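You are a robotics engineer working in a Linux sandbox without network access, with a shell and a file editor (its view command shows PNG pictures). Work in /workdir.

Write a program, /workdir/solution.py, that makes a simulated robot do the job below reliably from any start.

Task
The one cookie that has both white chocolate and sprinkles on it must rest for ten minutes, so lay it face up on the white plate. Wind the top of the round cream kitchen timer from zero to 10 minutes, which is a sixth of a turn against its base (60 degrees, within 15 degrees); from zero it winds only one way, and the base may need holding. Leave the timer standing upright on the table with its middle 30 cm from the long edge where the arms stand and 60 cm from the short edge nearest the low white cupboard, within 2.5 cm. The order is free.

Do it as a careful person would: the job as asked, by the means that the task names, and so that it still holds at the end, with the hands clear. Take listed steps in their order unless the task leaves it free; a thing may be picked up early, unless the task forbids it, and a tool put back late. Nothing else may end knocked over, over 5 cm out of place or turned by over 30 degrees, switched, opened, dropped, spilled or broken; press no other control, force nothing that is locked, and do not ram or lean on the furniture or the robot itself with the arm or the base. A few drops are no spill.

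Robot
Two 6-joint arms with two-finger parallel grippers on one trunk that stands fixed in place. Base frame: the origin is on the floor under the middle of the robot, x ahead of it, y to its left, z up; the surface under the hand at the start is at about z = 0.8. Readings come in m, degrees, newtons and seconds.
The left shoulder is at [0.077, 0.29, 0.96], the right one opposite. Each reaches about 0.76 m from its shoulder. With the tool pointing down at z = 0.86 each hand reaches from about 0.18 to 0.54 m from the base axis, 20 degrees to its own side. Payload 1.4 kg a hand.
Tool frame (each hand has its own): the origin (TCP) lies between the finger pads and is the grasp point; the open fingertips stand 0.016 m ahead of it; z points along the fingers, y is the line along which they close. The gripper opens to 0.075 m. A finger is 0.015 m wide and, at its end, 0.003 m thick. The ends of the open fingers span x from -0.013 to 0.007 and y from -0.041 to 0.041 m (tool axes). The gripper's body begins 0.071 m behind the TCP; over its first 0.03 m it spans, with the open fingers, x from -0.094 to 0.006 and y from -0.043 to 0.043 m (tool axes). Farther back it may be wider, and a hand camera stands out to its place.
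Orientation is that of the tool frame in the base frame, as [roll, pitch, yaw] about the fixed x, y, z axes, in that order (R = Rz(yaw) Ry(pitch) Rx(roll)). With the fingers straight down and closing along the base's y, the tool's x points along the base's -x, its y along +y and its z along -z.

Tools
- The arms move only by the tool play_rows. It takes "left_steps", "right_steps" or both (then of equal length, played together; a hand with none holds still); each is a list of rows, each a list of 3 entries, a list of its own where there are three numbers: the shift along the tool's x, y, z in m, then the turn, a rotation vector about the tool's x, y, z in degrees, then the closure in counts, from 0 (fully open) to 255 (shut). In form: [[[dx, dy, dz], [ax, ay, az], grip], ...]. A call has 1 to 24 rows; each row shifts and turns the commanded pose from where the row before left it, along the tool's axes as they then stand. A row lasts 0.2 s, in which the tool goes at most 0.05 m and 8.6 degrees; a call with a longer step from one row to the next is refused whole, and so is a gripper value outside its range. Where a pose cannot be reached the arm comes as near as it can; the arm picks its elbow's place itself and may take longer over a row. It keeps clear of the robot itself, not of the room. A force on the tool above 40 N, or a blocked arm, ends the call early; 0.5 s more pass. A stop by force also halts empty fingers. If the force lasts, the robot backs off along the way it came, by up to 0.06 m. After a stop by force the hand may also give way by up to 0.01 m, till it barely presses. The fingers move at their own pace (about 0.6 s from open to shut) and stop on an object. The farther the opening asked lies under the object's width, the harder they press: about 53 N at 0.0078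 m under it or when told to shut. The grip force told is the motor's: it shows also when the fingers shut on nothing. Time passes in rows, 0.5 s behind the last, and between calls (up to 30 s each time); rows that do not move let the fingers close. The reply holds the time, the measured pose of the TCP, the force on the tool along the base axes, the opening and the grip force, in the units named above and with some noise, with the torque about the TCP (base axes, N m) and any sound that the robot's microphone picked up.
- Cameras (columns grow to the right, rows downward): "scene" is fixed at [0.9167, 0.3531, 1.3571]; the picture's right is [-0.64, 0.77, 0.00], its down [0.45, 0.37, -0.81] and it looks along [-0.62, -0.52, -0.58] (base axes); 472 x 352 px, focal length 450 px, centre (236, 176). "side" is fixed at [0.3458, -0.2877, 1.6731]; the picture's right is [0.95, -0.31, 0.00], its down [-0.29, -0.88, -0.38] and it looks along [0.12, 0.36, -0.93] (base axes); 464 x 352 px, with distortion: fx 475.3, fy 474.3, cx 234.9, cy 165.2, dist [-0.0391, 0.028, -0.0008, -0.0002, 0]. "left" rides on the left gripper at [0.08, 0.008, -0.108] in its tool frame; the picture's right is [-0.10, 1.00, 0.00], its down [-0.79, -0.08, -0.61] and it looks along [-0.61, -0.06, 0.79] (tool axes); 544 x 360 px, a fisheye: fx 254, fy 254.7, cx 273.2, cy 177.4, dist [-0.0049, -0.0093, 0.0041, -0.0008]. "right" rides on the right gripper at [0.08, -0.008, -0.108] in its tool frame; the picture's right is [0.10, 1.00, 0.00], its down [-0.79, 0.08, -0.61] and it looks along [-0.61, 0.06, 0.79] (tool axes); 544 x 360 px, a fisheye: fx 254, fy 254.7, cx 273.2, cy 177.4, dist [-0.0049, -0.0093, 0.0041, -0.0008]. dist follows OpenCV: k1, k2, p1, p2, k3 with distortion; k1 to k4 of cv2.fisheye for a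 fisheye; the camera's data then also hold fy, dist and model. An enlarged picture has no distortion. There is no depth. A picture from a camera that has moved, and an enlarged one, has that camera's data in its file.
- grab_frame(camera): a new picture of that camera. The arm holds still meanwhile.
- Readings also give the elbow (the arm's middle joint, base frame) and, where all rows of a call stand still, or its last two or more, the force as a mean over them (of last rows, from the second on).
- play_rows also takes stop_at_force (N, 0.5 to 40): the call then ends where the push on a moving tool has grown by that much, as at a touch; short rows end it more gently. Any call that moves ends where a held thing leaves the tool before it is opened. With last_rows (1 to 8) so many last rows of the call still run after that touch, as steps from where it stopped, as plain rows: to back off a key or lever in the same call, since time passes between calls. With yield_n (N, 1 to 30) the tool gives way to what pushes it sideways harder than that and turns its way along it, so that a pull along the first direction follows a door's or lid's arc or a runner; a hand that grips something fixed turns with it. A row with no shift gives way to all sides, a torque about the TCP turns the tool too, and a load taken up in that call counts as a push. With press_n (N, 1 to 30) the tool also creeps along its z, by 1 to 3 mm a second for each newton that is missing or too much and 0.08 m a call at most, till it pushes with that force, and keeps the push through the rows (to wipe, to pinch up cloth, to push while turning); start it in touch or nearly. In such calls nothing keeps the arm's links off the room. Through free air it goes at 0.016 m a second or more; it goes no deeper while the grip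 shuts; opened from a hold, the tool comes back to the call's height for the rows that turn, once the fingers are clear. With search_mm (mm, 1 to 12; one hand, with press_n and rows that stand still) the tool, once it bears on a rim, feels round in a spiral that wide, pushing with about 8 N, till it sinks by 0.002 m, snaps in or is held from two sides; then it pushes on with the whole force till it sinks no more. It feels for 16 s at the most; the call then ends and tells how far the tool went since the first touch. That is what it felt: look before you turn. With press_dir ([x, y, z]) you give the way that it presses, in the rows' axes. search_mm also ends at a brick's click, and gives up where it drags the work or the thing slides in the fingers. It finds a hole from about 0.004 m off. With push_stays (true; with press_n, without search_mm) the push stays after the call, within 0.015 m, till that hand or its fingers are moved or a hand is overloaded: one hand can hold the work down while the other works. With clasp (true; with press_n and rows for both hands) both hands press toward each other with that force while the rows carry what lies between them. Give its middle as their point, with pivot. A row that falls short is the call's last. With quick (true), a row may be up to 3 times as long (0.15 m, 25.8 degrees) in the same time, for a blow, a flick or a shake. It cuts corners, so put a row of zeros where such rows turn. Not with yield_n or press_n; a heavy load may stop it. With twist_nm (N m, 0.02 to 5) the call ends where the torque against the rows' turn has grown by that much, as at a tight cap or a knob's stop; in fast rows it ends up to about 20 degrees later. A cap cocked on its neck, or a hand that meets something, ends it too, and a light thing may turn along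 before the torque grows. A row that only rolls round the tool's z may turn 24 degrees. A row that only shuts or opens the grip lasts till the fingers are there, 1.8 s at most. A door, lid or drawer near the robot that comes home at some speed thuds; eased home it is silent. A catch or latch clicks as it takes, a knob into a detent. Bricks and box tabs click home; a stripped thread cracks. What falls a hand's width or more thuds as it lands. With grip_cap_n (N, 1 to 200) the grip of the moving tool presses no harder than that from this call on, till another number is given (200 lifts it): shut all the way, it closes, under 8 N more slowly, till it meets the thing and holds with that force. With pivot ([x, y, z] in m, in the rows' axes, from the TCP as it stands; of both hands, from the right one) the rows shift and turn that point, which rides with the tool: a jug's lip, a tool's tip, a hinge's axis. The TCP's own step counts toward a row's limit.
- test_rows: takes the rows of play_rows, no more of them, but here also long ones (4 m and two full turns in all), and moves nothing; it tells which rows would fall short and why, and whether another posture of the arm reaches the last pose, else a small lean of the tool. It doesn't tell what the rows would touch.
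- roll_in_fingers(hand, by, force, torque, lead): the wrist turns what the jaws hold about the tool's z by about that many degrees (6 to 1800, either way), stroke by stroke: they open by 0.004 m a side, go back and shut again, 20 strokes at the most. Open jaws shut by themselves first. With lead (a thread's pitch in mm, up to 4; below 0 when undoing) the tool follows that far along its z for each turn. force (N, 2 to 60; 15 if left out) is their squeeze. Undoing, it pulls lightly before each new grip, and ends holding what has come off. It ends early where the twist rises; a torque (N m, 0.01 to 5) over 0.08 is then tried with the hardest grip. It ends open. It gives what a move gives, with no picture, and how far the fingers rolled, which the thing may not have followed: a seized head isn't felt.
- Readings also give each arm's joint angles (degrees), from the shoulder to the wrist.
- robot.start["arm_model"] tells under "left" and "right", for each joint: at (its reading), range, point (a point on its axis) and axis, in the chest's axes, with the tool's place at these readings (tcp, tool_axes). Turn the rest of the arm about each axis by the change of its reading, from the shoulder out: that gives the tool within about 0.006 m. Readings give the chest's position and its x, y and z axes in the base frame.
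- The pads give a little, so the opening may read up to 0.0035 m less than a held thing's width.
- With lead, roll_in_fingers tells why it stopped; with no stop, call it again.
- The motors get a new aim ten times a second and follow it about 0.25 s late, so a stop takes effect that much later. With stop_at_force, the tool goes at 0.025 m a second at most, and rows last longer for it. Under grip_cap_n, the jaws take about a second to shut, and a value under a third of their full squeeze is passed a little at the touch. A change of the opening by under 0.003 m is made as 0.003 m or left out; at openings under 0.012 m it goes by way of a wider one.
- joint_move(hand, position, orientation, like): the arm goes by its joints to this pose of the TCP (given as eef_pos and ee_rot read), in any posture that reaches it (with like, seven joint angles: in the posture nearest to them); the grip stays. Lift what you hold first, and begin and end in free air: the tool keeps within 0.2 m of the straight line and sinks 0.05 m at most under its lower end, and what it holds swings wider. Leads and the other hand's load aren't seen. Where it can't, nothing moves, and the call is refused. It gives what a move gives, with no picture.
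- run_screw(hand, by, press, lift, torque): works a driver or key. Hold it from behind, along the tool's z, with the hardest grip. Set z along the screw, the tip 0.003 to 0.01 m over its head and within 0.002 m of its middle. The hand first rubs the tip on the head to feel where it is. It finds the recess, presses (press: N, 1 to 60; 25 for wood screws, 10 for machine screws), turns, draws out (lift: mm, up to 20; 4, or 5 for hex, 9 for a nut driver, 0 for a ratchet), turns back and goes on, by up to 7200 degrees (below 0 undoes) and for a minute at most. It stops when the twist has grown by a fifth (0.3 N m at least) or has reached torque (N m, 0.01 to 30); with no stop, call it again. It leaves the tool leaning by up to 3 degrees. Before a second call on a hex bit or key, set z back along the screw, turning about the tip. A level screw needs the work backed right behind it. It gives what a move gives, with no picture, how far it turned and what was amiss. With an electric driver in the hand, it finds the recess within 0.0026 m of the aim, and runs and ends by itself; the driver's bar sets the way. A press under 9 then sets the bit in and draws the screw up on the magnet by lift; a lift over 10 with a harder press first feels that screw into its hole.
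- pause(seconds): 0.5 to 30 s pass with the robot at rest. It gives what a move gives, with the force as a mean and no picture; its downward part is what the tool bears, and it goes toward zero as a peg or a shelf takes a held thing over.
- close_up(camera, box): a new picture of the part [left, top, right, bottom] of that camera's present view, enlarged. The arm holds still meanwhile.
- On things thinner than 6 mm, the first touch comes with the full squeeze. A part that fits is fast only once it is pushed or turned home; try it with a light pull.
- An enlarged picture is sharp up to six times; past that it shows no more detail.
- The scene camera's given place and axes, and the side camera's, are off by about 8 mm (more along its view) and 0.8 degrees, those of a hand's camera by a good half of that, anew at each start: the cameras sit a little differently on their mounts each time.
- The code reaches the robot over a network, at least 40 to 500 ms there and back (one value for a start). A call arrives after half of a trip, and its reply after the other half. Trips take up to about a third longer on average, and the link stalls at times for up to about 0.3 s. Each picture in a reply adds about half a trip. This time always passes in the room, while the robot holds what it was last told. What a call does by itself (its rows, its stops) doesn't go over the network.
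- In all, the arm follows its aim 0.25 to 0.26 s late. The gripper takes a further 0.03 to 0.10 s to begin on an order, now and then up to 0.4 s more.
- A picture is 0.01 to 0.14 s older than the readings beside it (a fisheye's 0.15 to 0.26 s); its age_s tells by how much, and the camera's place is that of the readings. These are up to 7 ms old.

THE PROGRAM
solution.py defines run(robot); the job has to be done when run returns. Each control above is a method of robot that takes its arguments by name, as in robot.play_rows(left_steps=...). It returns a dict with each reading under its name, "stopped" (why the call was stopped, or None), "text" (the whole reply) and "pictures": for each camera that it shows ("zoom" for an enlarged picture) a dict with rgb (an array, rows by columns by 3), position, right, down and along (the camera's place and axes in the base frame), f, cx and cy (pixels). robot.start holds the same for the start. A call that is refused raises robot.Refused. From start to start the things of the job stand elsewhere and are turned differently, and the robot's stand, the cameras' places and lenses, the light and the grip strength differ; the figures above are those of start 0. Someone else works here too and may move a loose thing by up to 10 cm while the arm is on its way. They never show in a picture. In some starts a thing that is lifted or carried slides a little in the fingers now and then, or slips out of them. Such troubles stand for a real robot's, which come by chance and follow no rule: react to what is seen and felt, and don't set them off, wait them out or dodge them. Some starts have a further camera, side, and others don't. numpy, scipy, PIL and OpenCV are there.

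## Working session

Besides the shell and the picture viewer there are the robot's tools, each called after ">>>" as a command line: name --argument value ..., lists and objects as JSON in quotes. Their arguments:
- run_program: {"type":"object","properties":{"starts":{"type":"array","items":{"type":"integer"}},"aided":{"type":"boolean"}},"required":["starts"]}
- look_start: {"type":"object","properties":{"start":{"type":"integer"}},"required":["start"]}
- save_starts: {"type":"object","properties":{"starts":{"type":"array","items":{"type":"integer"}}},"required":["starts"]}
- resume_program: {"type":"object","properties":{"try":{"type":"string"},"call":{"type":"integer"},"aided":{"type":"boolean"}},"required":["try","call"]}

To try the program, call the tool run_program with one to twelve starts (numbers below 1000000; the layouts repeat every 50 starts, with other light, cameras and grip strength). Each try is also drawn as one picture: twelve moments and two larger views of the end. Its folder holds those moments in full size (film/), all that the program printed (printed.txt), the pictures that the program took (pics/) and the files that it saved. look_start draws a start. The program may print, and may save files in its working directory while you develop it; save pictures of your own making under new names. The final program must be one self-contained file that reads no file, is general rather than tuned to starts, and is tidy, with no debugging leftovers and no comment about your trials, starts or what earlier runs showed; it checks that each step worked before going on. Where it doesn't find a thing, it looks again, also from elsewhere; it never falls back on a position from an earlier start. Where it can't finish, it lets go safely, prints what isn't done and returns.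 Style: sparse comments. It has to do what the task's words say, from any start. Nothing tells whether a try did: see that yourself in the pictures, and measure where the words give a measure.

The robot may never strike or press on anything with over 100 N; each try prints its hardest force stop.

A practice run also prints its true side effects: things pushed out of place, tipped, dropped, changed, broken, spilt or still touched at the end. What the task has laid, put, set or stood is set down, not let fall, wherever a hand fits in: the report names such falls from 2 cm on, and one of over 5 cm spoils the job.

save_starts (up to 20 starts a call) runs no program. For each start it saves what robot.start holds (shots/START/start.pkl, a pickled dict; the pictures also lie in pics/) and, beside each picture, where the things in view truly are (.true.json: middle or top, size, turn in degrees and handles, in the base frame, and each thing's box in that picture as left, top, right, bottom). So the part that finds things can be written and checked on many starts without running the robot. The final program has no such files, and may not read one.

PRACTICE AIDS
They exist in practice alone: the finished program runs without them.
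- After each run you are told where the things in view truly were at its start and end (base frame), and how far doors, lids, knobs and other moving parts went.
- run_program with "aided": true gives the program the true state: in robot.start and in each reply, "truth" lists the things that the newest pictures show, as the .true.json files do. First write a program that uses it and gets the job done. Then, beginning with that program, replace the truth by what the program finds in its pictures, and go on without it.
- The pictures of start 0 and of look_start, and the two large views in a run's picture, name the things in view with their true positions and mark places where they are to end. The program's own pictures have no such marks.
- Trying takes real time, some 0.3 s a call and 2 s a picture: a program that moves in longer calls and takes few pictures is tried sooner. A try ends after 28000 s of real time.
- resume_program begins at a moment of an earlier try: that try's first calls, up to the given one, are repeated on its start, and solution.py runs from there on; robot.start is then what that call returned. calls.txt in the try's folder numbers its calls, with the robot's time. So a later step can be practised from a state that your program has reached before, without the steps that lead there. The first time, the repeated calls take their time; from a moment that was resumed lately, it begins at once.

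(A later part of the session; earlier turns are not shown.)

>>> run_program --starts '[9,10,11,12,13,14,15,16,17,18,19,20]'

```text
start 9: the program ran to its end; ended at 307 s after 170 calls; force stops 0; side effects: none; picture: runs/043_start9/film.png
truly, at the start (base frame, m): sprinkled dipped cookie middle [0.493, -0.162, 0.804], turned -55.0 degrees; side plate middle [0.664, -0.114, 0.81], turned 78.0 degrees; dial middle [0.53, 0.126, 0.848], turned to 0.0 degrees (shut 0.0, open 355.0); kitchen timer middle [0.53, 0.126, 0.817], turned -107.0 degrees; pine work table top [0.82, 0.35, 0.8], turned -90.0 degrees; bent silver twist tie middle [0.477, -0.287, 0.801]; pen middle [0.65, -0.4, 0.805], turned -2.0 degrees; cream gift card middle [0.63, -0.325, 0.8], turned -4.0 degrees
truly, at the end (base frame, m): sprinkled dipped cookie middle [0.671, -0.103, 0.81], turned -55.0 degrees; side plate middle [0.664, -0.114, 0.81], turned 79.0 degrees; dial middle [0.579, 0.167, 0.848], turned to 57.6 degrees (shut 0.0, open 355.0); kitchen timer middle [0.579, 0.167, 0.817], turned -108.0 degrees; pine work table top [0.82, 0.35, 0.8], turned -90.0 degrees; bent silver twist tie middle [0.477, -0.287, 0.801]
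truly, parts that move: dial turns from 0 (shut) to 355 (open) degrees: 0 at the start, 0 to 60.2 on the way, 57.6 at the end; peg jaw turns from 0 (shut) to 14 (open) degrees: -0 at the start, -0 to -0 on the way, -0 at the end
Done.

start 10: the program ran to its end; ended at 309 s after 179 calls; force stops 0; side effects: none; picture: runs/043_start10/film.png
truly, at the start (base frame, m): sprinkled dipped cookie middle [0.33, -0.052, 0.804], turned 93.0 degrees; side plate middle [0.588, -0.115, 0.81], turned 165.0 degrees; dial middle [0.439, -0.004, 0.848], turned to 0.0 degrees (shut 0.0, open 355.0); kitchen timer middle [0.439, -0.004, 0.817], turned 176.0 degrees; pine work table top [0.72, 0.35, 0.8], turned -90.0 degrees; bent silver twist tie middle [0.377, -0.287, 0.801]; gold twist tie middle [0.53, -0.236, 0.801]; small steel spoon middle [0.606, 0.224, 0.805], turned -102.0 degrees; pink twist tie middle [0.53, -0.256, 0.801]; small glass bowl of sprinkles middle [0.563, 0.377, 0.815], turned -90.0 degrees; near right dipped cookie middle [0.615, 0.31, 0.804], turned -90.0 degrees; cream gift card middle [0.53, -0.325, 0.8], turned -4.0 degrees; sheet of baking paper middle [0.62, 0.344, 0.8], its own corners [[0.477, 0.424, 0.8], [0.478, 0.265, 0.8], [0.763, 0.265, 0.8], [0.762, 0.424, 0.8]], 100% lying open
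truly, at the end (base frame, m): sprinkled dipped cookie middle [0.585, -0.113, 0.81], turned 81.0 degrees; side plate middle [0.588, -0.115, 0.81], turned 166.0 degrees; dial middle [0.483, 0.168, 0.848], turned to 57.7 degrees (shut 0.0, open 355.0); kitchen timer middle [0.483, 0.168, 0.817], turned -158.0 degrees; pine work table top [0.72, 0.35, 0.8], turned -90.0 degrees; bent silver twist tie middle [0.377, -0.287, 0.801]; cream gift card middle [0.53, -0.325, 0.8], turned -4.0 degrees; pen middle [0.55, -0.4, 0.805], turned -2.0 degrees; pink twist tie middle [0.53, -0.256, 0.801]; small glass bowl of sprinkles middle [0.563, 0.377, 0.815], turned -90.0 degrees; gold twist tie middle [0.53, -0.236, 0.801]; stirring spoon middle [0.475, 0.68, 0.807], turned -82.0 degrees; near right dipped cookie middle [0.615, 0.31, 0.804], turned -90.0 degrees; sheet of baking paper middle [0.62, 0.344, 0.8], its own corners [[0.477, 0.424, 0.8], [0.478, 0.265, 0.8], [0.763, 0.265, 0.8], [0.762, 0.424, 0.8]], 100% lying open; small steel spoon middle [0.606, 0.224, 0.805], turned -102.0 degrees
truly, parts that move: dial turns from 0 (shut) to 355 (open) degrees: 0 at the start, 0 to 59.5 on the way, 57.7 at the end; peg jaw turns from 0 (shut) to 14 (open) degrees: -0 at the start, -0 to -0 on the way, -0 at the end
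Looking again: the left arm was stopped: stopped in row 3 (left hand): the held thing left the tool; the commanded pose is now the measured one.
Done.

start 11: the program ran to its end; ended at 255 s after 153 calls; force stops 0; side effects: none; picture: runs/043_start11/film.png
truly, at the start (base frame, m): sprinkled dipped cookie middle [0.368, -0.036, 0.804], turned 149.0 degrees; side plate middle [0.582, -0.106, 0.81], turned -15.0 degrees; dial middle [0.467, 0.068, 0.848], turned to 0.0 degrees (shut 0.0, open 355.0); kitchen timer middle [0.467, 0.068, 0.817], turned -121.0 degrees; pine work table top [0.72, 0.35, 0.8], turned -90.0 degrees; bent silver twist tie middle [0.377, -0.287, 0.801]; gold twist tie middle [0.53, -0.236, 0.801]; pink twist tie middle [0.53, -0.257, 0.801]; cream gift card middle [0.53, -0.325, 0.8], turned -4.0 degrees; small steel spoon middle [0.606, 0.224, 0.805], turned -102.0 degrees; small glass bowl of sprinkles middle [0.563, 0.377, 0.815], turned -90.0 degrees; pen middle [0.55, -0.4, 0.805], turned -2.0 degrees; near right dipped cookie middle [0.615, 0.31, 0.804], turned -90.0 degrees; sheet of baking paper middle [0.62, 0.344, 0.8], its own corners [[0.477, 0.423, 0.8], [0.478, 0.264, 0.8], [0.763, 0.265, 0.8], [0.762, 0.424, 0.8]], 100% lying open
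truly, at the end (base frame, m): sprinkled dipped cookie middle [0.579, -0.101, 0.81], turned 135.0 degrees; side plate middle [0.582, -0.106, 0.81], turned -15.0 degrees; dial middle [0.482, 0.167, 0.848], turned to 56.2 degrees (shut 0.0, open 355.0); kitchen timer middle [0.482, 0.167, 0.817], turned -115.0 degrees; pine work table top [0.72, 0.35, 0.8], turned -90.0 degrees; bent silver twist tie middle [0.377, -0.287, 0.801]; cream gift card middle [0.53, -0.325, 0.8], turned -4.0 degrees; pen middle [0.55, -0.4, 0.805], turned -2.0 degrees; pink twist tie middle [0.53, -0.257, 0.801]; gold twist tie middle [0.53, -0.236, 0.801]; small glass bowl of sprinkles middle [0.563, 0.377, 0.815], turned -90.0 degrees; stirring spoon middle [0.475, 0.68, 0.807], turned -82.0 degrees; near right dipped cookie middle [0.615, 0.31, 0.804], turned -90.0 degrees; sheet of baking paper middle [0.62, 0.344, 0.8], its own corners [[0.477, 0.423, 0.8], [0.478, 0.264, 0.8], [0.763, 0.265, 0.8], [0.762, 0.424, 0.8]], 100% lying open; small steel spoon middle [0.606, 0.224, 0.805], turned -102.0 degrees
truly, parts that move: dial turns from 0 (shut) to 355 (open) degrees: 0 at the start, 0 to 58.1 on the way, 56.2 at the end
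Done.

start 12: the program ran to its end; ended at 362 s after 222 calls; force stops 0; side effects: none; picture: runs/043_start12/film.png
truly, at the start (base frame, m): sprinkled dipped cookie middle [0.424, -0.104, 0.804], turned -99.0 degrees; side plate middle [0.695, -0.188, 0.81], turned 89.0 degrees; dial middle [0.568, 0.002, 0.848], turned to 0.0 degrees (shut 0.0, open 355.0); kitchen timer middle [0.568, 0.002, 0.817], turned -54.0 degrees; pine work table top [0.82, 0.3, 0.8], turned -90.0 degrees; bent silver twist tie middle [0.477, -0.337, 0.801]; cream gift card middle [0.63, -0.375, 0.8], turned -4.0 degrees; pen middle [0.65, -0.45, 0.805], turned -2.0 degrees; small glass bowl of sprinkles middle [0.663, 0.327, 0.815], turned -90.0 degrees; small steel spoon middle [0.706, 0.174, 0.805], turned -102.0 degrees; pink twist tie middle [0.63, -0.307, 0.801]
truly, at the end (base frame, m): sprinkled dipped cookie middle [0.702, -0.186, 0.81], turned -108.0 degrees; side plate middle [0.695, -0.188, 0.81], turned 89.0 degrees; dial middle [0.58, 0.119, 0.848], turned to 59.7 degrees (shut 0.0, open 355.0); kitchen timer middle [0.58, 0.119, 0.817], turned -68.0 degrees; pine work table top [0.82, 0.3, 0.8], turned -90.0 degrees; bent silver twist tie middle [0.477, -0.337, 0.801]; cream gift card middle [0.63, -0.375, 0.8], turned -4.0 degrees; pink twist tie middle [0.63, -0.307, 0.801]
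truly, parts that move: dial turns from 0 (shut) to 355 (open) degrees: 0 at the start, 0 to 61.9 on the way, 59.7 at the end; peg jaw turns from 0 (shut) to 14 (open) degrees: -0 at the start, -0 to -0 on the way, -0 at the end; peg jaw turns from 0 (shut) to 14 (open) degrees: -0 at the start, -0 to -0 on the way, -0 at the end; peg jaw turns from 0 (shut) to 14 (open) degrees: -0 at the start, -0 to -0 on the way, -0 at the end
Looking again: the timer is no longer where it was.
Done.

start 13: the program ran to its end; ended at 261 s after 154 calls; force stops 0; side effects: none; picture: runs/043_start13/film.png
truly, at the start (base frame, m): sprinkled dipped cookie middle [0.513, -0.054, 0.804], turned 15.0 degrees; side plate middle [0.659, -0.156, 0.81], turned -86.0 degrees; dial middle [0.562, 0.053, 0.848], turned to 0.0 degrees (shut 0.0, open 355.0); kitchen timer middle [0.562, 0.053, 0.817], turned 149.0 degrees; pine work table top [0.77, 0.3, 0.8], turned -90.0 degrees; bent silver twist tie middle [0.427, -0.337, 0.801]; gold twist tie middle [0.58, -0.286, 0.801]; pink twist tie middle [0.58, -0.306, 0.801]; small steel spoon middle [0.656, 0.174, 0.805], turned -102.0 degrees; small glass bowl of sprinkles middle [0.613, 0.327, 0.815], turned -90.0 degrees; cream gift card middle [0.58, -0.375, 0.8], turned -4.0 degrees; near right dipped cookie middle [0.665, 0.26, 0.804], turned -90.0 degrees; sheet of baking paper middle [0.67, 0.294, 0.8], its own corners [[0.527, 0.374, 0.8], [0.528, 0.215, 0.8], [0.813, 0.215, 0.8], [0.812, 0.374, 0.8]], 100% lying open
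truly, at the end (base frame, m): sprinkled dipped cookie middle [0.662, -0.156, 0.81], turned 14.0 degrees; side plate middle [0.659, -0.156, 0.81], turned -86.0 degrees; dial middle [0.529, 0.122, 0.848], turned to 65.2 degrees (shut 0.0, open 355.0); kitchen timer middle [0.529, 0.122, 0.817], turned -165.0 degrees; pine work table top [0.77, 0.3, 0.8], turned -90.0 degrees; bent silver twist tie middle [0.427, -0.337, 0.801]; cream gift card middle [0.58, -0.375, 0.8], turned -4.0 degrees; pink twist tie middle [0.58, -0.306, 0.801]; gold twist tie middle [0.58, -0.286, 0.801]; stirring spoon middle [0.525, 0.63, 0.807], turned -82.0 degrees; pen middle [0.6, -0.45, 0.805], turned -2.0 degrees; small glass bowl of sprinkles middle [0.613, 0.327, 0.815], turned -90.0 degrees
truly, parts that move: dial turns from 0 (shut) to 355 (open) degrees: 0 at the start, 0 to 68.8 on the way, 65.2 at the end; peg jaw turns from 0 (shut) to 14 (open) degrees: -0 at the start, -0 to -0 on the way, -0 at the end
Done.

start 14: the program ran to its end; ended at 654 s after 348 calls; force stops 0; side effects: serving plate was pushed out of place; picture: runs/043_start14/film.png
truly, at the start (base frame, m): sprinkled dipped cookie middle [0.421, 0.056, 0.804], turned 59.0 degrees; side plate middle [0.605, 0.003, 0.81], turned 86.0 degrees; dial middle [0.726, 0.143, 0.848], turned to 0.0 degrees (shut 0.0, open 355.0); kitchen timer middle [0.726, 0.143, 0.817], turned 8.0 degrees; pine work table top [0.82, 0.4, 0.8], turned -90.0 degrees; bent silver twist tie middle [0.477, -0.237, 0.801]; gold twist tie middle [0.63, -0.186, 0.801]; pink twist tie middle [0.63, -0.207, 0.801]; small glass bowl of sprinkles middle [0.663, 0.427, 0.815], turned -90.0 degrees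; small steel spoon middle [0.706, 0.274, 0.805], turned -102.0 degrees
truly, at the end (base frame, m): sprinkled dipped cookie middle [0.421, 0.056, 0.804], turned 59.0 degrees; side plate middle [0.554, 0.056, 0.81], turned 126.0 degrees; dial middle [0.767, 0.029, 0.848], turned to 1.6 degrees (shut 0.0, open 355.0); kitchen timer middle [0.767, 0.029, 0.817], turned 24.0 degrees; pine work table top [0.82, 0.4, 0.8], turned -90.0 degrees; bent silver twist tie middle [0.477, -0.237, 0.801]
truly, parts that move: dial turns from 0 (shut) to 355 (open) degrees: 0 at the start, 0 to 2.7 on the way, 1.6 at the end
Looking again: the timer is no longer where it was.
Looking again: the fingers did not close on the dial.
Looking again: the left arm was stopped: stopped in row 2 (left hand): the arm was blocked; the commanded pose is now the measured one.
Looking again: the left arm was stopped: stopped in row 2 (left hand): the arm was blocked; the commanded pose is now the measured one.
Looking again: the left arm was stopped: stopped in row 16 (left hand): the arm was blocked; the commanded pose is now the measured one.
Looking again: the fingers did not close on the dial.
Looking again: the left arm was stopped: stopped in row 2 (left hand): the arm was blocked; the commanded pose is now the measured one.
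Looking again: the timer is no longer where it was.
Looking again: the timer is no longer where it was.
Looking again: the left arm was stopped: stopped in row 2 (left hand): the arm was blocked; the commanded pose is now the measured one.
Looking again: the left arm was stopped: stopped in row 16 (left hand): the arm was blocked; the commanded pose is now the measured one.
Looking again: the fingers did not close on the dial.
Looking again: the left arm was stopped: stopped in row 3 (left hand): the arm was blocked; the commanded pose is now the measured one.
Stopped: the timer is out of reach. Not done: stand the timer at its place, lay the cookie on the plate, wind the timer.

start 15: the program ran to its end; ended at 369 s after 211 calls; force stops 0; side effects: none; picture: runs/043_start15/film.png
truly, at the start (base frame, m): sprinkled dipped cookie middle [0.452, 0.041, 0.804], turned 116.0 degrees; side plate middle [0.621, -0.141, 0.81], turned 87.0 degrees; dial middle [0.55, 0.033, 0.848], turned to 0.0 degrees (shut 0.0, open 355.0); kitchen timer middle [0.55, 0.033, 0.817], turned 52.0 degrees; pine work table top [0.82, 0.35, 0.8], turned -90.0 degrees; bent silver twist tie middle [0.477, -0.287, 0.801]; gold twist tie middle [0.63, -0.236, 0.801]; pink twist tie middle [0.63, -0.257, 0.801]; cream gift card middle [0.63, -0.325, 0.8], turned -4.0 degrees
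truly, at the end (base frame, m): sprinkled dipped cookie middle [0.622, -0.137, 0.81], turned 101.0 degrees; side plate middle [0.621, -0.141, 0.81], turned 87.0 degrees; dial middle [0.579, 0.169, 0.848], turned to 57.8 degrees (shut 0.0, open 355.0); kitchen timer middle [0.579, 0.169, 0.817], turned -54.0 degrees; pine work table top [0.82, 0.35, 0.8], turned -90.0 degrees; bent silver twist tie middle [0.477, -0.287, 0.801]
truly, parts that move: dial turns from 0 (shut) to 355 (open) degrees: 0 at the start, 0 to 59.9 on the way, 57.8 at the end
Looking again: the timer is no longer where it was.
Done.

start 16: the program ran to its end; ended at 292 s after 160 calls; force stops 0; side effects: none; picture: runs/043_start16/film.png
truly, at the start (base frame, m): sprinkled dipped cookie middle [0.403, -0.199, 0.804], turned 85.0 degrees; side plate middle [0.623, -0.118, 0.81], turned -2.0 degrees; dial middle [0.528, 0.02, 0.848], turned to 0.0 degrees (shut 0.0, open 355.0); kitchen timer middle [0.528, 0.02, 0.817], turned -13.0 degrees; pine work table top [0.77, 0.3, 0.8], turned -90.0 degrees; bent silver twist tie middle [0.427, -0.337, 0.801]; gold twist tie middle [0.58, -0.286, 0.801]; pink twist tie middle [0.58, -0.307, 0.801]; cream gift card middle [0.58, -0.375, 0.8], turned -4.0 degrees; small steel spoon middle [0.656, 0.174, 0.805], turned -102.0 degrees
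truly, at the end (base frame, m): sprinkled dipped cookie middle [0.634, -0.114, 0.81], turned 88.0 degrees; side plate middle [0.623, -0.118, 0.81], turned -2.0 degrees; dial middle [0.53, 0.119, 0.848], turned to 60.9 degrees (shut 0.0, open 355.0); kitchen timer middle [0.53, 0.119, 0.817], turned -66.0 degrees; pine work table top [0.77, 0.3, 0.8], turned -90.0 degrees; bent silver twist tie middle [0.427, -0.337, 0.801]; cream gift card middle [0.58, -0.375, 0.8], turned -4.0 degrees; pink twist tie middle [0.58, -0.307, 0.801]; gold twist tie middle [0.58, -0.286, 0.801]; pen middle [0.6, -0.45, 0.805], turned -2.0 degrees; stirring spoon middle [0.525, 0.63, 0.807], turned -82.0 degrees; small glass bowl of sprinkles middle [0.613, 0.327, 0.815], turned -90.0 degrees
truly, parts that move: dial turns from 0 (shut) to 355 (open) degrees: 0 at the start, 0 to 63.3 on the way, 60.9 at the end
Done.

start 17: the program ran to its end; ended at 320 s after 168 calls; force stops 0; side effects: none; picture: runs/043_start17/film.png
truly, at the start (base frame, m): sprinkled dipped cookie middle [0.336, 0.053, 0.804], turned -148.0 degrees; side plate middle [0.585, -0.065, 0.81], turned 173.0 degrees; dial middle [0.627, 0.097, 0.848], turned to 0.0 degrees (shut 0.0, open 355.0); kitchen timer middle [0.627, 0.097, 0.817], turned -95.0 degrees; pine work table top [0.72, 0.4, 0.8], turned -90.0 degrees; bent silver twist tie middle [0.377, -0.237, 0.801]; gold twist tie middle [0.53, -0.186, 0.801]; pink twist tie middle [0.53, -0.207, 0.801]; small steel spoon middle [0.606, 0.274, 0.805], turned -102.0 degrees; cream gift card middle [0.53, -0.275, 0.8], turned -4.0 degrees; small glass bowl of sprinkles middle [0.563, 0.427, 0.815], turned -90.0 degrees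; near right dipped cookie middle [0.615, 0.36, 0.804], turned -90.0 degrees; pen middle [0.55, -0.35, 0.805], turned -2.0 degrees; sheet of baking paper middle [0.62, 0.394, 0.8], its own corners [[0.477, 0.473, 0.8], [0.478, 0.314, 0.8], [0.763, 0.315, 0.8], [0.762, 0.474, 0.8]], 100% lying open
truly, at the end (base frame, m): sprinkled dipped cookie middle [0.58, -0.068, 0.81], turned -155.0 degrees; side plate middle [0.585, -0.065, 0.81], turned 173.0 degrees; dial middle [0.482, 0.223, 0.848], turned to 62.0 degrees (shut 0.0, open 355.0); kitchen timer middle [0.482, 0.223, 0.817], turned -80.0 degrees; pine work table top [0.72, 0.4, 0.8], turned -90.0 degrees; bent silver twist tie middle [0.377, -0.237, 0.801]; pen middle [0.55, -0.35, 0.805], turned -2.0 degrees; cream gift card middle [0.53, -0.275, 0.8], turned -4.0 degrees; small glass bowl of sprinkles middle [0.563, 0.427, 0.815], turned -90.0 degrees; pink twist tie middle [0.53, -0.207, 0.801]; gold twist tie middle [0.53, -0.186, 0.801]; near right dipped cookie middle [0.615, 0.36, 0.804], turned -90.0 degrees; small steel spoon middle [0.606, 0.274, 0.805], turned -102.0 degrees; sheet of baking paper middle [0.62, 0.394, 0.8], its own corners [[0.477, 0.473, 0.8], [0.478, 0.314, 0.8], [0.763, 0.315, 0.8], [0.762, 0.474, 0.8]], 100% lying open
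truly, parts that move: dial turns from 0 (shut) to 355 (open) degrees: 0 at the start, 0 to 64.3 on the way, 62 at the end; peg jaw turns from 0 (shut) to 14 (open) degrees: -0 at the start, -0 to -0 on the way, -0 at the end
Looking again: the timer is no longer where it was.
Done.

start 18: the program ran to its end; ended at 412 s after 255 calls; force stops 0; side effects: none; picture: runs/043_start18/film.png
truly, at the start (base frame, m): sprinkled dipped cookie middle [0.37, -0.018, 0.804], turned -164.0 degrees; side plate middle [0.597, -0.162, 0.81], turned 51.0 degrees; dial middle [0.663, 0.017, 0.848], turned to 0.0 degrees (shut 0.0, open 355.0); kitchen timer middle [0.663, 0.017, 0.817], turned -140.0 degrees; pine work table top [0.77, 0.3, 0.8], turned -90.0 degrees; bent silver twist tie middle [0.427, -0.337, 0.801]; small glass bowl of sprinkles middle [0.613, 0.327, 0.815], turned -90.0 degrees; small steel spoon middle [0.656, 0.174, 0.805], turned -102.0 degrees; near right dipped cookie middle [0.665, 0.26, 0.804], turned -90.0 degrees; sheet of baking paper middle [0.67, 0.294, 0.8], its own corners [[0.527, 0.373, 0.8], [0.528, 0.214, 0.8], [0.813, 0.215, 0.8], [0.812, 0.374, 0.8]], 100% lying open; gold twist tie middle [0.58, -0.286, 0.801]; pink twist tie middle [0.58, -0.307, 0.801]
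truly, at the end (base frame, m): sprinkled dipped cookie middle [0.598, -0.161, 0.81], turned -172.0 degrees; side plate middle [0.597, -0.162, 0.81], turned 51.0 degrees; dial middle [0.532, 0.118, 0.848], turned to 61.3 degrees (shut 0.0, open 355.0); kitchen timer middle [0.532, 0.118, 0.817], turned -156.0 degrees; pine work table top [0.77, 0.3, 0.8], turned -90.0 degrees; bent silver twist tie middle [0.427, -0.337, 0.801]; cream gift card middle [0.58, -0.375, 0.8], turned -4.0 degrees; stirring spoon middle [0.525, 0.63, 0.807], turned -82.0 degrees; pink twist tie middle [0.58, -0.307, 0.801]; gold twist tie middle [0.58, -0.286, 0.801]; small glass bowl of sprinkles middle [0.613, 0.327, 0.815], turned -90.0 degrees; pen middle [0.6, -0.45, 0.805], turned -2.0 degrees
truly, parts that move: dial turns from 0 (shut) to 355 (open) degrees: 0 at the start, 0 to 63 on the way, 61.3 at the end
Done.

start 19: the program ran to its end; ended at 251 s after 151 calls; force stops 0; side effects: none; picture: runs/043_start19/film.png
truly, at the start (base frame, m): sprinkled dipped cookie middle [0.326, -0.095, 0.804], turned -168.0 degrees; side plate middle [0.544, -0.16, 0.81], turned 164.0 degrees; dial middle [0.624, 0.043, 0.848], turned to 0.0 degrees (shut 0.0, open 355.0); kitchen timer middle [0.624, 0.043, 0.817], turned -57.0 degrees; pine work table top [0.72, 0.3, 0.8], turned -90.0 degrees; bent silver twist tie middle [0.377, -0.337, 0.801]; gold twist tie middle [0.53, -0.286, 0.801]; pink twist tie middle [0.53, -0.307, 0.801]; small steel spoon middle [0.606, 0.174, 0.805], turned -102.0 degrees; small glass bowl of sprinkles middle [0.563, 0.327, 0.815], turned -90.0 degrees; cream gift card middle [0.53, -0.375, 0.8], turned -4.0 degrees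; near right dipped cookie middle [0.615, 0.26, 0.804], turned -90.0 degrees; sheet of baking paper middle [0.62, 0.294, 0.8], its own corners [[0.477, 0.373, 0.8], [0.478, 0.214, 0.8], [0.763, 0.215, 0.8], [0.762, 0.374, 0.8]], 100% lying open; pen middle [0.55, -0.45, 0.805], turned -2.0 degrees; far right dipped cookie middle [0.68, 0.251, 0.804], turned -90.0 degrees
truly, at the end (base frame, m): sprinkled dipped cookie middle [0.544, -0.162, 0.81], turned -180.0 degrees; side plate middle [0.544, -0.16, 0.81], turned 164.0 degrees; dial middle [0.483, 0.118, 0.848], turned to 57.3 degrees (shut 0.0, open 355.0); kitchen timer middle [0.483, 0.118, 0.817], turned -74.0 degrees; pine work table top [0.72, 0.3, 0.8], turned -90.0 degrees; bent silver twist tie middle [0.377, -0.337, 0.801]; cream gift card middle [0.53, -0.375, 0.8], turned -4.0 degrees; pink twist tie middle [0.53, -0.307, 0.801]; gold twist tie middle [0.53, -0.286, 0.801]; pen middle [0.55, -0.45, 0.805], turned -2.0 degrees; stirring spoon middle [0.475, 0.63, 0.807], turned -82.0 degrees; small glass bowl of sprinkles middle [0.563, 0.327, 0.815], turned -90.0 degrees
truly, parts that move: dial turns from 0 (shut) to 355 (open) degrees: 0 at the start, 0 to 59.3 on the way, 57.3 at the end
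Done.

start 20: the program ran to its end; ended at 264 s after 154 calls; force stops 0; side effects: none; picture: runs/043_start20/film.png
truly, at the start (base frame, m): sprinkled dipped cookie middle [0.312, -0.03, 0.804], turned 177.0 degrees; side plate middle [0.595, -0.139, 0.81], turned -7.0 degrees; dial middle [0.451, 0.07, 0.848], turned to 0.0 degrees (shut 0.0, open 355.0); kitchen timer middle [0.451, 0.07, 0.817], turned 76.0 degrees; pine work table top [0.72, 0.35, 0.8], turned -90.0 degrees; bent silver twist tie middle [0.377, -0.287, 0.801]; gold twist tie middle [0.53, -0.236, 0.801]; pink twist tie middle [0.53, -0.257, 0.801]; cream gift card middle [0.53, -0.325, 0.8], turned -4.0 degrees; small steel spoon middle [0.606, 0.224, 0.805], turned -102.0 degrees; small glass bowl of sprinkles middle [0.563, 0.377, 0.815], turned -90.0 degrees; near right dipped cookie middle [0.615, 0.31, 0.804], turned -90.0 degrees; pen middle [0.55, -0.4, 0.805], turned -2.0 degrees; sheet of baking paper middle [0.62, 0.344, 0.8], its own corners [[0.477, 0.423, 0.8], [0.478, 0.264, 0.8], [0.763, 0.265, 0.8], [0.762, 0.424, 0.8]], 100% lying open; far right dipped cookie middle [0.68, 0.301, 0.804], turned -90.0 degrees
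truly, at the end (base frame, m): sprinkled dipped cookie middle [0.59, -0.145, 0.81], turned 170.0 degrees; side plate middle [0.595, -0.139, 0.81], turned -7.0 degrees; dial middle [0.483, 0.171, 0.848], turned to 60.0 degrees (shut 0.0, open 355.0); kitchen timer middle [0.483, 0.171, 0.817], turned -177.0 degrees; pine work table top [0.72, 0.35, 0.8], turned -90.0 degrees; bent silver twist tie middle [0.377, -0.287, 0.801]; cream gift card middle [0.53, -0.325, 0.8], turned -4.0 degrees; small glass bowl of sprinkles middle [0.563, 0.377, 0.815], turned -90.0 degrees; pen middle [0.55, -0.4, 0.805], turned -2.0 degrees; pink twist tie middle [0.53, -0.257, 0.801]; gold twist tie middle [0.53, -0.236, 0.801]; stirring spoon middle [0.475, 0.68, 0.807], turned -82.0 degrees; near right dipped cookie middle [0.615, 0.31, 0.804], turned -90.0 degrees; sheet of baking paper middle [0.62, 0.344, 0.8], its own corners [[0.477, 0.423, 0.8], [0.478, 0.264, 0.8], [0.763, 0.265, 0.8], [0.762, 0.424, 0.8]], 100% lying open; small steel spoon middle [0.606, 0.224, 0.805], turned -102.0 degrees
truly, parts that move: dial turns from 0 (shut) to 355 (open) degrees: 0 at the start, 0 to 61.9 on the way, 60 at the end; peg jaw turns from 0 (shut) to 14 (open) degrees: -0 at the start, -0 to -0 on the way, -0 at the end; peg jaw turns from 0 (shut) to 14 (open) degrees: -0 at the start, -0 to -0 on the way, -0 at the end; peg jaw turns from 0 (shut) to 14 (open) degrees: -0 at the start, -0 to -0 on the way, -0 at the end
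Done.
```

```bash
cd /workdir; grep -v "fit_timer" runs/043_start14/trace.txt | sed -n 5,110p | cut -c1-250
```

```text
  3   4.2 survey() goal [586.9, 217.4, 800.0] offs [[-0.7, -3.5, 3.9, -5.2, 0.6, -0.5], [-0.5, 1.9, -2.7, 2.9, 0.0, -1.4]]
  3   4.2   move(left, [360.0, 100.0, 980.0], R(h-40.0 t3.0 r0.0)) @ ([357.2, 98.8, 982.8] R(h-39.7 t3.5 r-0.3)) o74.9/0.0 f[-5.3, 4.8, -2.9]
  5   6.5   move(left, [480.0, 160.0, 990.0], R(h-10.0 t15.0 r0.0)) @ ([476.6, 157.8, 992.3] R(h-10.8 t14.5 r0.3)) o74.9/0.1 f[-3.6, 2.1, 0.3]
  7   8.4   move(left, [370.0, 310.0, 980.0], R(h35.0 t3.0 r0.0)) @ ([378.1, 310.8, 973.1] R(h35.2 t3.8 r-0.0)) o74.9/0.0 f[4.7, 0.0, 1.9]
  9  10.8   park(left)
  9  10.8     move(left, [210.0, 380.0, 970.0], R(h0.0 t0.0 r0.0)) @ ([208.2, 380.0, 973.2] R(h0.6 t0.1 r-0.1)) o74.9/0.0 f[4.7, -0.3, 2.0]
 10  12.9   find_mount(left, (V0 V1 V2)) [5.3, -2.3, -3.6]
 10  12.9   move(right, [360.0, -100.0, 980.0], R(h40.0 t3.0 r0.0)) @ ([360.1, -98.2, 980.2] R(h39.9 t3.8 r0.6)) o74.9/0.2 f[1.9, 0.3, 0.1]
 12  15.3   move(right, [480.0, -160.0, 990.0], R(h10.0 t15.0 r0.0)) @ ([478.1, -159.5, 989.9] R(h10.6 t14.6 r-0.3)) o74.9/0.1 f[-8.6, -3.4, -5.2]
 14  17.2   move(right, [370.0, -310.0, 980.0], R(h-35.0 t3.0 r-0.0)) @ ([372.6, -308.9, 976.2] R(h-35.1 t2.7 r-0.5)) o74.9/0.1 f[5.0, 0.7, 2.2]
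 16  19.6   park(right)
 16  19.6     move(right, [210.0, -380.0, 970.0], R(h0.0 t0.0 r0.0)) @ ([208.7, -379.7, 973.5] R(h-0.3 t0.4 r-0.3)) o74.9/0.1 f[2.2, -0.3, 1.9]
 17  21.8   find_mount(right, (V3 V4 V5)) [-7.0, 1.2, 7.4]
 18  21.8 find_things()
 19  21.8   find_plate(V6) -> [609.6, 2.5, 800.0]
 19  21.8   find_timer(V6) -> [732.0, 138.4, 800.0]
 19  21.8     sight_timer(V6, [739.5, 142.0, 800.0]) -> ([732.0, 138.4, 801.3] V7)
 20  21.8   find_cookie(V6) -> [425.7, 57.0, 800.0]
 20  21.8     sight_cookie(V6, [427.7, 54.0, 800.0], 0.300) -> [425.7, 57.0, 800.0]
 21  21.8   park(left)
 21  21.8   park(right)
 21  21.8 carry_timer(277) !! Setback('the timer is no longer where it was')
 21  21.8   take_timer(W(left c0.9 [732.0, 138.4, 843.0] h-4 t54)) !! Setback('the timer is no longer where it was')
 21  21.8     glide(left, [665.4, 142.5, 898.4], R(h-3.5 t54.0 r0.0))
 21  21.8       move(left, [264.9, 356.1, 959.1], R(h0.0 t10.7 r0.7), 0.015, 6) @ ([257.5, 354.2, 955.9] R(h-0.2 t9.5 r0.5)) o74.9/0.0 f[-0.3, 1.6, -0.8]
 22  66.8       move(left, [315.0, 329.4, 951.5], R(h-0.4 t16.1 r0.5), 0.015, 6) @ ([315.6, 329.7, 950.5] R(h-0.3 t16.3 r-0.0)) o74.9/0.1 f[-5.3, 1.0, -1.8]
 23  68.7       move(left, [365.1, 302.7, 943.9], R(h-0.8 t21.5 r0.3), 0.015, 6) @ ([365.4, 303.5, 944.5] R(h-1.1 t21.4 r0.1)) o74.9/0.0 f[-3.0, 1.5, -1.6]
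 24  70.2       move(left, [415.1, 276.0, 936.4], R(h-1.2 t26.9 r0.1), 0.015, 6) @ ([416.2, 275.8, 935.9] R(h-1.0 t26.9 r0.5)) o74.9/0.2 f[-6.4, 0.9, -1.7]
 25  71.7       move(left, [465.2, 249.3, 928.8], R(h-1.7 t32.3 r0.0), 0.015, 6) @ ([466.2, 250.7, 930.5] R(h-1.8 t32.7 r0.2)) o74.9/0.0 f[-7.3, 2.1, -2.6]
 26  73.2       move(left, [515.2, 222.6, 921.2], R(h-2.1 t37.8 r-0.1), 0.015, 6) @ ([517.8, 223.7, 921.6] R(h-1.8 t37.5 r-0.1)) o74.9/0.1 f[-3.6, 2.2, -0.8]
 27  74.7       move(left, [565.3, 195.9, 913.6], R(h-2.6 t43.2 r-0.1), 0.015, 6) @ ([567.6, 195.8, 914.9] R(h-2.5 t43.5 r-0.0)) o74.9/0.1 f[-5.0, 1.7, -0.1]
 28  76.2       move(left, [615.4, 169.2, 906.0], R(h-3.1 t48.6 r-0.1), 0.015, 6) @ ([618.2, 168.7, 905.2] R(h-3.2 t48.3 r-0.3)) o74.9/0.1 f[-7.5, 2.7, 0.0]
 29  77.7       move(left, [665.4, 142.5, 898.4], R(h-3.5 t54.0 r-0.0), 0.015, 6) @ ([667.3, 141.5, 899.5] R(h-3.1 t54.2 r-0.1)) o74.9/0.1 f[-9.8, 3.4, 0.2]
 30  79.3     look(left) -> V8 err [4.2, -5.8, 25.4] rest [1.2, 5.1, 2.9] n3
 31  79.3     sight_timer(V8, [732.0, 138.4, 800.0]) -> ([741.2, 137.3, 810.6] V9)
 32  79.3     settle(left, [697.8, 140.0, 867.0], R(h-3.5 t54.0 r0.0))
 32  79.3       move(left, [697.8, 140.0, 867.0], R(h-3.5 t54.0 r0.0)) @ ([701.1, 136.9, 869.4] R(h-3.1 t54.5 r0.2)) o74.9/0.1 f[-13.7, 2.8, 0.3]
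 33  84.6       move(left, [697.8, 140.0, 867.0], R(h-3.5 t54.0 r0.0)) @ ([701.5, 137.9, 867.8] R(h-3.5 t54.4 r0.1)) o74.9/0.0 f[-4.1, 0.1, 2.1]
 34  85.9       move(left, [697.8, 140.0, 867.0], R(h-3.5 t54.0 r0.0)) @ ([700.4, 139.1, 865.3] R(h-3.4 t54.0 r0.1)) o74.9/0.0 f[1.2, -2.0, 0.8]
 35  87.2     look(left) -> V10 err [6.9, -6.9, 27.1] rest [1.2, 5.1, 2.9] n3
 36  87.2     sight_timer(V10, [741.2, 137.3, 810.6])
 37  87.2 park(left)
 37  87.2   move(left, [676.2, 140.5, 910.0], R(h-3.4 t54.0 r0.1), 0.020) @ ([680.9, 143.4, 897.4] R(h-3.7 t53.7 r0.2)) o74.9/0.0 f[3.6, -2.0, -1.3]
 38  92.4   move(left, [210.0, 380.0, 970.0], R(h0.0 t0.0 r0.0)) @ ([210.1, 379.6, 977.1] R(h0.3 t0.3 r-0.2)) o74.9/0.1 f[2.8, -0.7, -0.8]
 39  95.9 park(right)
 39  95.9 find_things()
 40  95.9   find_plate(V12) -> [609.6, 2.5, 800.0]
 40  95.9   find_timer(V12) -> [739.3, 54.5, 800.0]
 40  95.9     sight_timer(V12, [732.0, 138.4, 800.0])
 41  95.9     sight_timer(V12, [749.8, 59.2, 800.0]) -> ([739.3, 54.5, 800.8] V14)
 42  95.9   find_cookie(V12) -> [425.7, 57.0, 800.0]
 42  95.9     sight_cookie(V12, [425.7, 57.0, 800.0], 0.220) -> [425.7, 57.0, 800.0]
 43  95.9   park(left)
 43  95.9   park(right)
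 43  95.9 carry_timer(283) !! Setback('the fingers did not close on the dial')
 43  95.9   take_timer(W(left c2.2 [739.3, 54.5, 843.0] h-30 t62)) !! Setback('the fingers did not close on the dial')
 43  95.9     glide(left, [675.4, 91.1, 896.9], R(h-29.9 t62.0 r-0.0))
 43  95.9       move(left, [256.6, 350.7, 969.1], R(h-2.5 t6.5 r-1.6), 0.015, 6) @ ([251.6, 351.4, 966.8] R(h-2.8 t5.7 r-1.3)) o74.9/0.1 f[-2.9, 1.1, -1.3]
 44 110.0       move(left, [303.1, 321.9, 961.1], R(h-5.5 t12.7 r-2.8), 0.015, 6) @ ([300.9, 323.0, 960.1] R(h-5.4 t12.3 r-2.8)) o74.9/0.1 f[-4.0, 1.2, -2.4]
 45 111.5       move(left, [349.7, 293.1, 953.0], R(h-8.5 t18.9 r-3.6), 0.015, 6) @ ([350.1, 294.2, 952.6] R(h-8.3 t19.3 r-3.7)) o74.9/0.2 f[-4.7, 0.0, -1.7]
 46 113.0       move(left, [396.2, 264.2, 945.0], R(h-11.7 t25.2 r-4.1), 0.015, 6) @ ([397.4, 263.9, 946.3] R(h-11.3 t24.9 r-4.1)) o74.9/0.1 f[-6.9, 1.5, -1.9]
 47 114.5       move(left, [442.7, 235.4, 937.0], R(h-14.8 t31.4 r-4.3), 0.015, 6) @ ([442.5, 235.5, 936.0] R(h-15.0 t31.2 r-4.0)) o74.9/0.0 f[-5.0, 1.9, -0.3]
 48 116.0       move(left, [489.3, 206.5, 929.0], R(h-18.0 t37.6 r-4.1), 0.015, 6) @ ([492.4, 205.4, 930.6] R(h-17.7 t37.8 r-4.3)) o74.9/0.0 f[-1.1, 0.7, 0.4]
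 49 117.5       move(left, [535.8, 177.7, 921.0], R(h-21.1 t43.7 r-3.5), 0.015, 6) @ ([536.4, 177.3, 919.1] R(h-20.9 t43.5 r-3.7)) o74.9/0.0 f[-5.6, 2.0, -1.0]
 50 119.1       move(left, [582.3, 148.8, 913.0], R(h-24.2 t49.9 r-2.7), 0.015, 6) @ ([584.9, 148.9, 914.1] R(h-23.8 t49.9 r-2.8)) o74.9/0.1 f[-6.2, 2.1, -0.3]
 51 120.8       move(left, [628.9, 120.0, 904.9], R(h-27.1 t55.9 r-1.5), 0.015, 6) @ ([632.3, 119.0, 904.4] R(h-26.8 t55.9 r-1.7)) o74.9/0.1 f[-11.0, 1.9, 0.2]
 52 122.3       move(left, [675.4, 91.1, 896.9], R(h-29.9 t62.0 r-0.0), 0.015, 6) @ ([677.5, 89.4, 899.2] R(h-30.0 t61.9 r-0.0)) o74.9/0.0 f[-9.8, 2.2, 0.9]
 53 123.9     look(left) -> V15 err [1.6, -5.3, 28.3] rest [1.2, 5.1, 2.9] n3
 54 123.9     sight_timer(V15, [739.3, 54.5, 800.0]) -> ([748.5, 50.3, 811.7] V16)
 55 123.9     settle(left, [710.3, 72.3, 866.6], R(h-29.9 t62.0 r-0.0))
 55 123.9       move(left, [710.3, 72.3, 866.6], R(h-29.9 t62.0 r-0.0)) @ ([715.5, 69.6, 873.3] R(h-30.6 t63.4 r0.3)) o74.9/0.0 f[-13.4, 4.5, 1.5]
 56 129.2       move(left, [710.3, 72.3, 866.6], R(h-29.9 t62.0 r-0.0)) @ ([713.7, 70.5, 866.4] R(h-29.9 t62.5 r0.3)) o74.9/0.0 f[-0.1, 0.0, -0.1]
 57 130.5     look(left) -> V17 err [4.6, -6.7, 30.3] rest [1.2, 5.1, 2.9] n3
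 58 130.5     sight_timer(V17, [748.5, 50.3, 811.7]) -> ([753.6, 48.9, 812.9] V18)
 59 130.5     settle(left, [745.7, 53.4, 867.8], R(h-29.9 t62.0 r-0.0))
 59 130.5       move(left, [745.7, 53.4, 867.8], R(h-29.9 t62.0 r-0.0)) @ ([733.2, 59.3, 850.2] R(h-29.7 t59.9 r-0.4)) o74.9/0.1 f[3.0, -0.7, -0.9]
 60 135.0       move(left, [745.7, 53.4, 867.8], R(h-29.9 t62.0 r-0.0)) @ ([734.7, 58.6, 846.9] R(h-29.7 t60.3 r-0.3)) o74.9/0.2 f[-0.4, 1.2, -1.7]
 61 135.8       move(left, [745.7, 53.4, 867.8], R(h-29.9 t62.0 r-0.0)) @ ([744.6, 55.3, 887.5] R(h-29.7 t64.9 r0.6)) o74.9/0.1 f[-2.9, 2.0, 2.3]
 62 136.8       move(left, [745.7, 53.4, 867.8], R(h-29.9 t62.0 r-0.0)) @ ([732.9, 58.7, 841.8] R(h-29.7 t59.7 r-0.4)) o74.9/0.0 f[3.6, -1.5, -3.7]
 63 137.8     look(left) -> V19 err [10.0, -8.7, 30.7] rest [1.2, 5.1, 2.9] n3
 64 137.8     sight_timer(V19, [753.6, 48.9, 812.9]) -> ([738.6, 54.1, 794.3] V20)
 65 137.8     settle(left, [730.7, 58.6, 849.2], R(h-29.9 t62.0 r-0.0))
 65 137.8       move(left, [730.7, 58.6, 849.2], R(h-29.9 t62.0 r-0.0)) @ ([741.7, 56.0, 883.7] R(h-29.5 t66.2 r0.7)) o74.9/0.1 f[-12.4, 4.6, 1.9]
 66 142.4       move(left, [730.7, 58.6, 849.2], R(h-29.9 t62.0 r-0.0)) @ ([732.3, 58.4, 844.8] R(h-29.5 t61.1 r-0.2)) o74.9/0.0 f[-8.4, 2.8, 2.4]
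 67 143.8       move(left, [730.7, 58.6, 849.2], R(h-29.9 t62.0 r-0.0)) @ ([733.9, 58.4, 846.7] R(h-29.6 t62.0 r-0.0)) o74.9/0.0 f[-1.4, 0.7, 2.1]
 68 145.1       move(left, [730.7, 58.6, 849.2], R(h-29.9 t62.0 r-0.0)) @ ([732.9, 58.0, 845.5] R(h-29.7 t61.7 r-0.1)) o74.9/0.1 f[-4.1, 2.6, 0.2]
 69 146.4     fingers(left, 0) @ ([732.1, 58.0, 844.7] R(h-30.1 t61.5 r-0.0)) o0.0/31.1 f[-1.5, 0.3, 0.8]
 70 149.9 fingers(left, 0.075) @ ([732.5, 57.6, 844.6] R(h-30.1 t61.7 r-0.1)) o74.6/0.1 f[-10.8, 2.4, 1.5]
 71 151.2 move(left, [709.7, 70.9, 905.0], R(h-30.1 t61.7 r-0.1), 0.015) @ ([712.8, 65.1, 899.3] R(h-30.3 t62.1 r-0.1)) o74.6/0.1 f[6.5, -1.8, -0.6]
 72 152.9 park(left)
 72 152.9   move(left, [210.0, 380.0, 970.0], R(h0.0 t0.0 r0.0)) @ ([207.8, 378.9, 975.6] R(h0.5 t1.5 r-0.2)) o74.6/0.1 f[-1.9, -2.2, -4.3]
 73 156.6 park(right)
 73 156.6 find_things()
 74 156.6   find_plate(V21) -> [597.4, -3.5, 800.0]
 74 156.6   find_timer(V21) -> [746.2, 42.9, 800.0]
 74 156.6     sight_timer(V21, [739.3, 54.5, 800.0]) -> ([746.2, 42.9, 800.8] V22)
 75 156.6   find_cookie(V21) -> [425.7, 57.0, 800.0]
 75 156.6     sight_cookie(V21, [425.7, 57.0, 800.0], 0.220) -> [425.7, 57.0, 800.0]
 76 156.6   park(left)
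 76 156.6   park(right)
 76 156.6 carry_timer(286) !! Setback('the left arm was stopped: stopped in row 2 (left hand): the arm was blocked; the commanded pose is now the measured one')
 76 156.6   take_timer(W(left c7.2 [739.3, 46.9, 843.0] h-31 t62)) !! Setback('the left arm was stopped: stopped in row 2 (left hand): the arm was blocked; the commanded pose is now the measured one')
 76 156.6     glide(left, [675.9, 84.4, 896.9], R(h-30.5 t62.0 r0.0))
 76 156.6       move(left, [254.6, 349.4, 967.7], R(h-2.4 t5.0 r-1.8), 0.015, 6) @ ([251.7, 354.5, 971.4] R(h-2.9 t4.6 r-1.1)) o74.6/0.2 f[-4.0, -0.3, -2.7]
 77 166.0       move(left, [301.4, 320.0, 959.9], R(h-5.4 t11.4 r-3.0), 0.015, 6) @ ([300.4, 320.1, 959.6] R(h-5.1 t11.8 r-2.8)) o74.6/0.2 f[-5.5, 0.2, -2.5]
 78 167.7       move(left, [348.2, 290.5, 952.0], R(h-8.5 t17.8 r-3.9), 0.015, 6) @ ([349.3, 290.1, 952.1] R(h-8.4 t17.6 r-3.7)) o74.6/0.2 f[-2.0, 0.4, -0.9]
```

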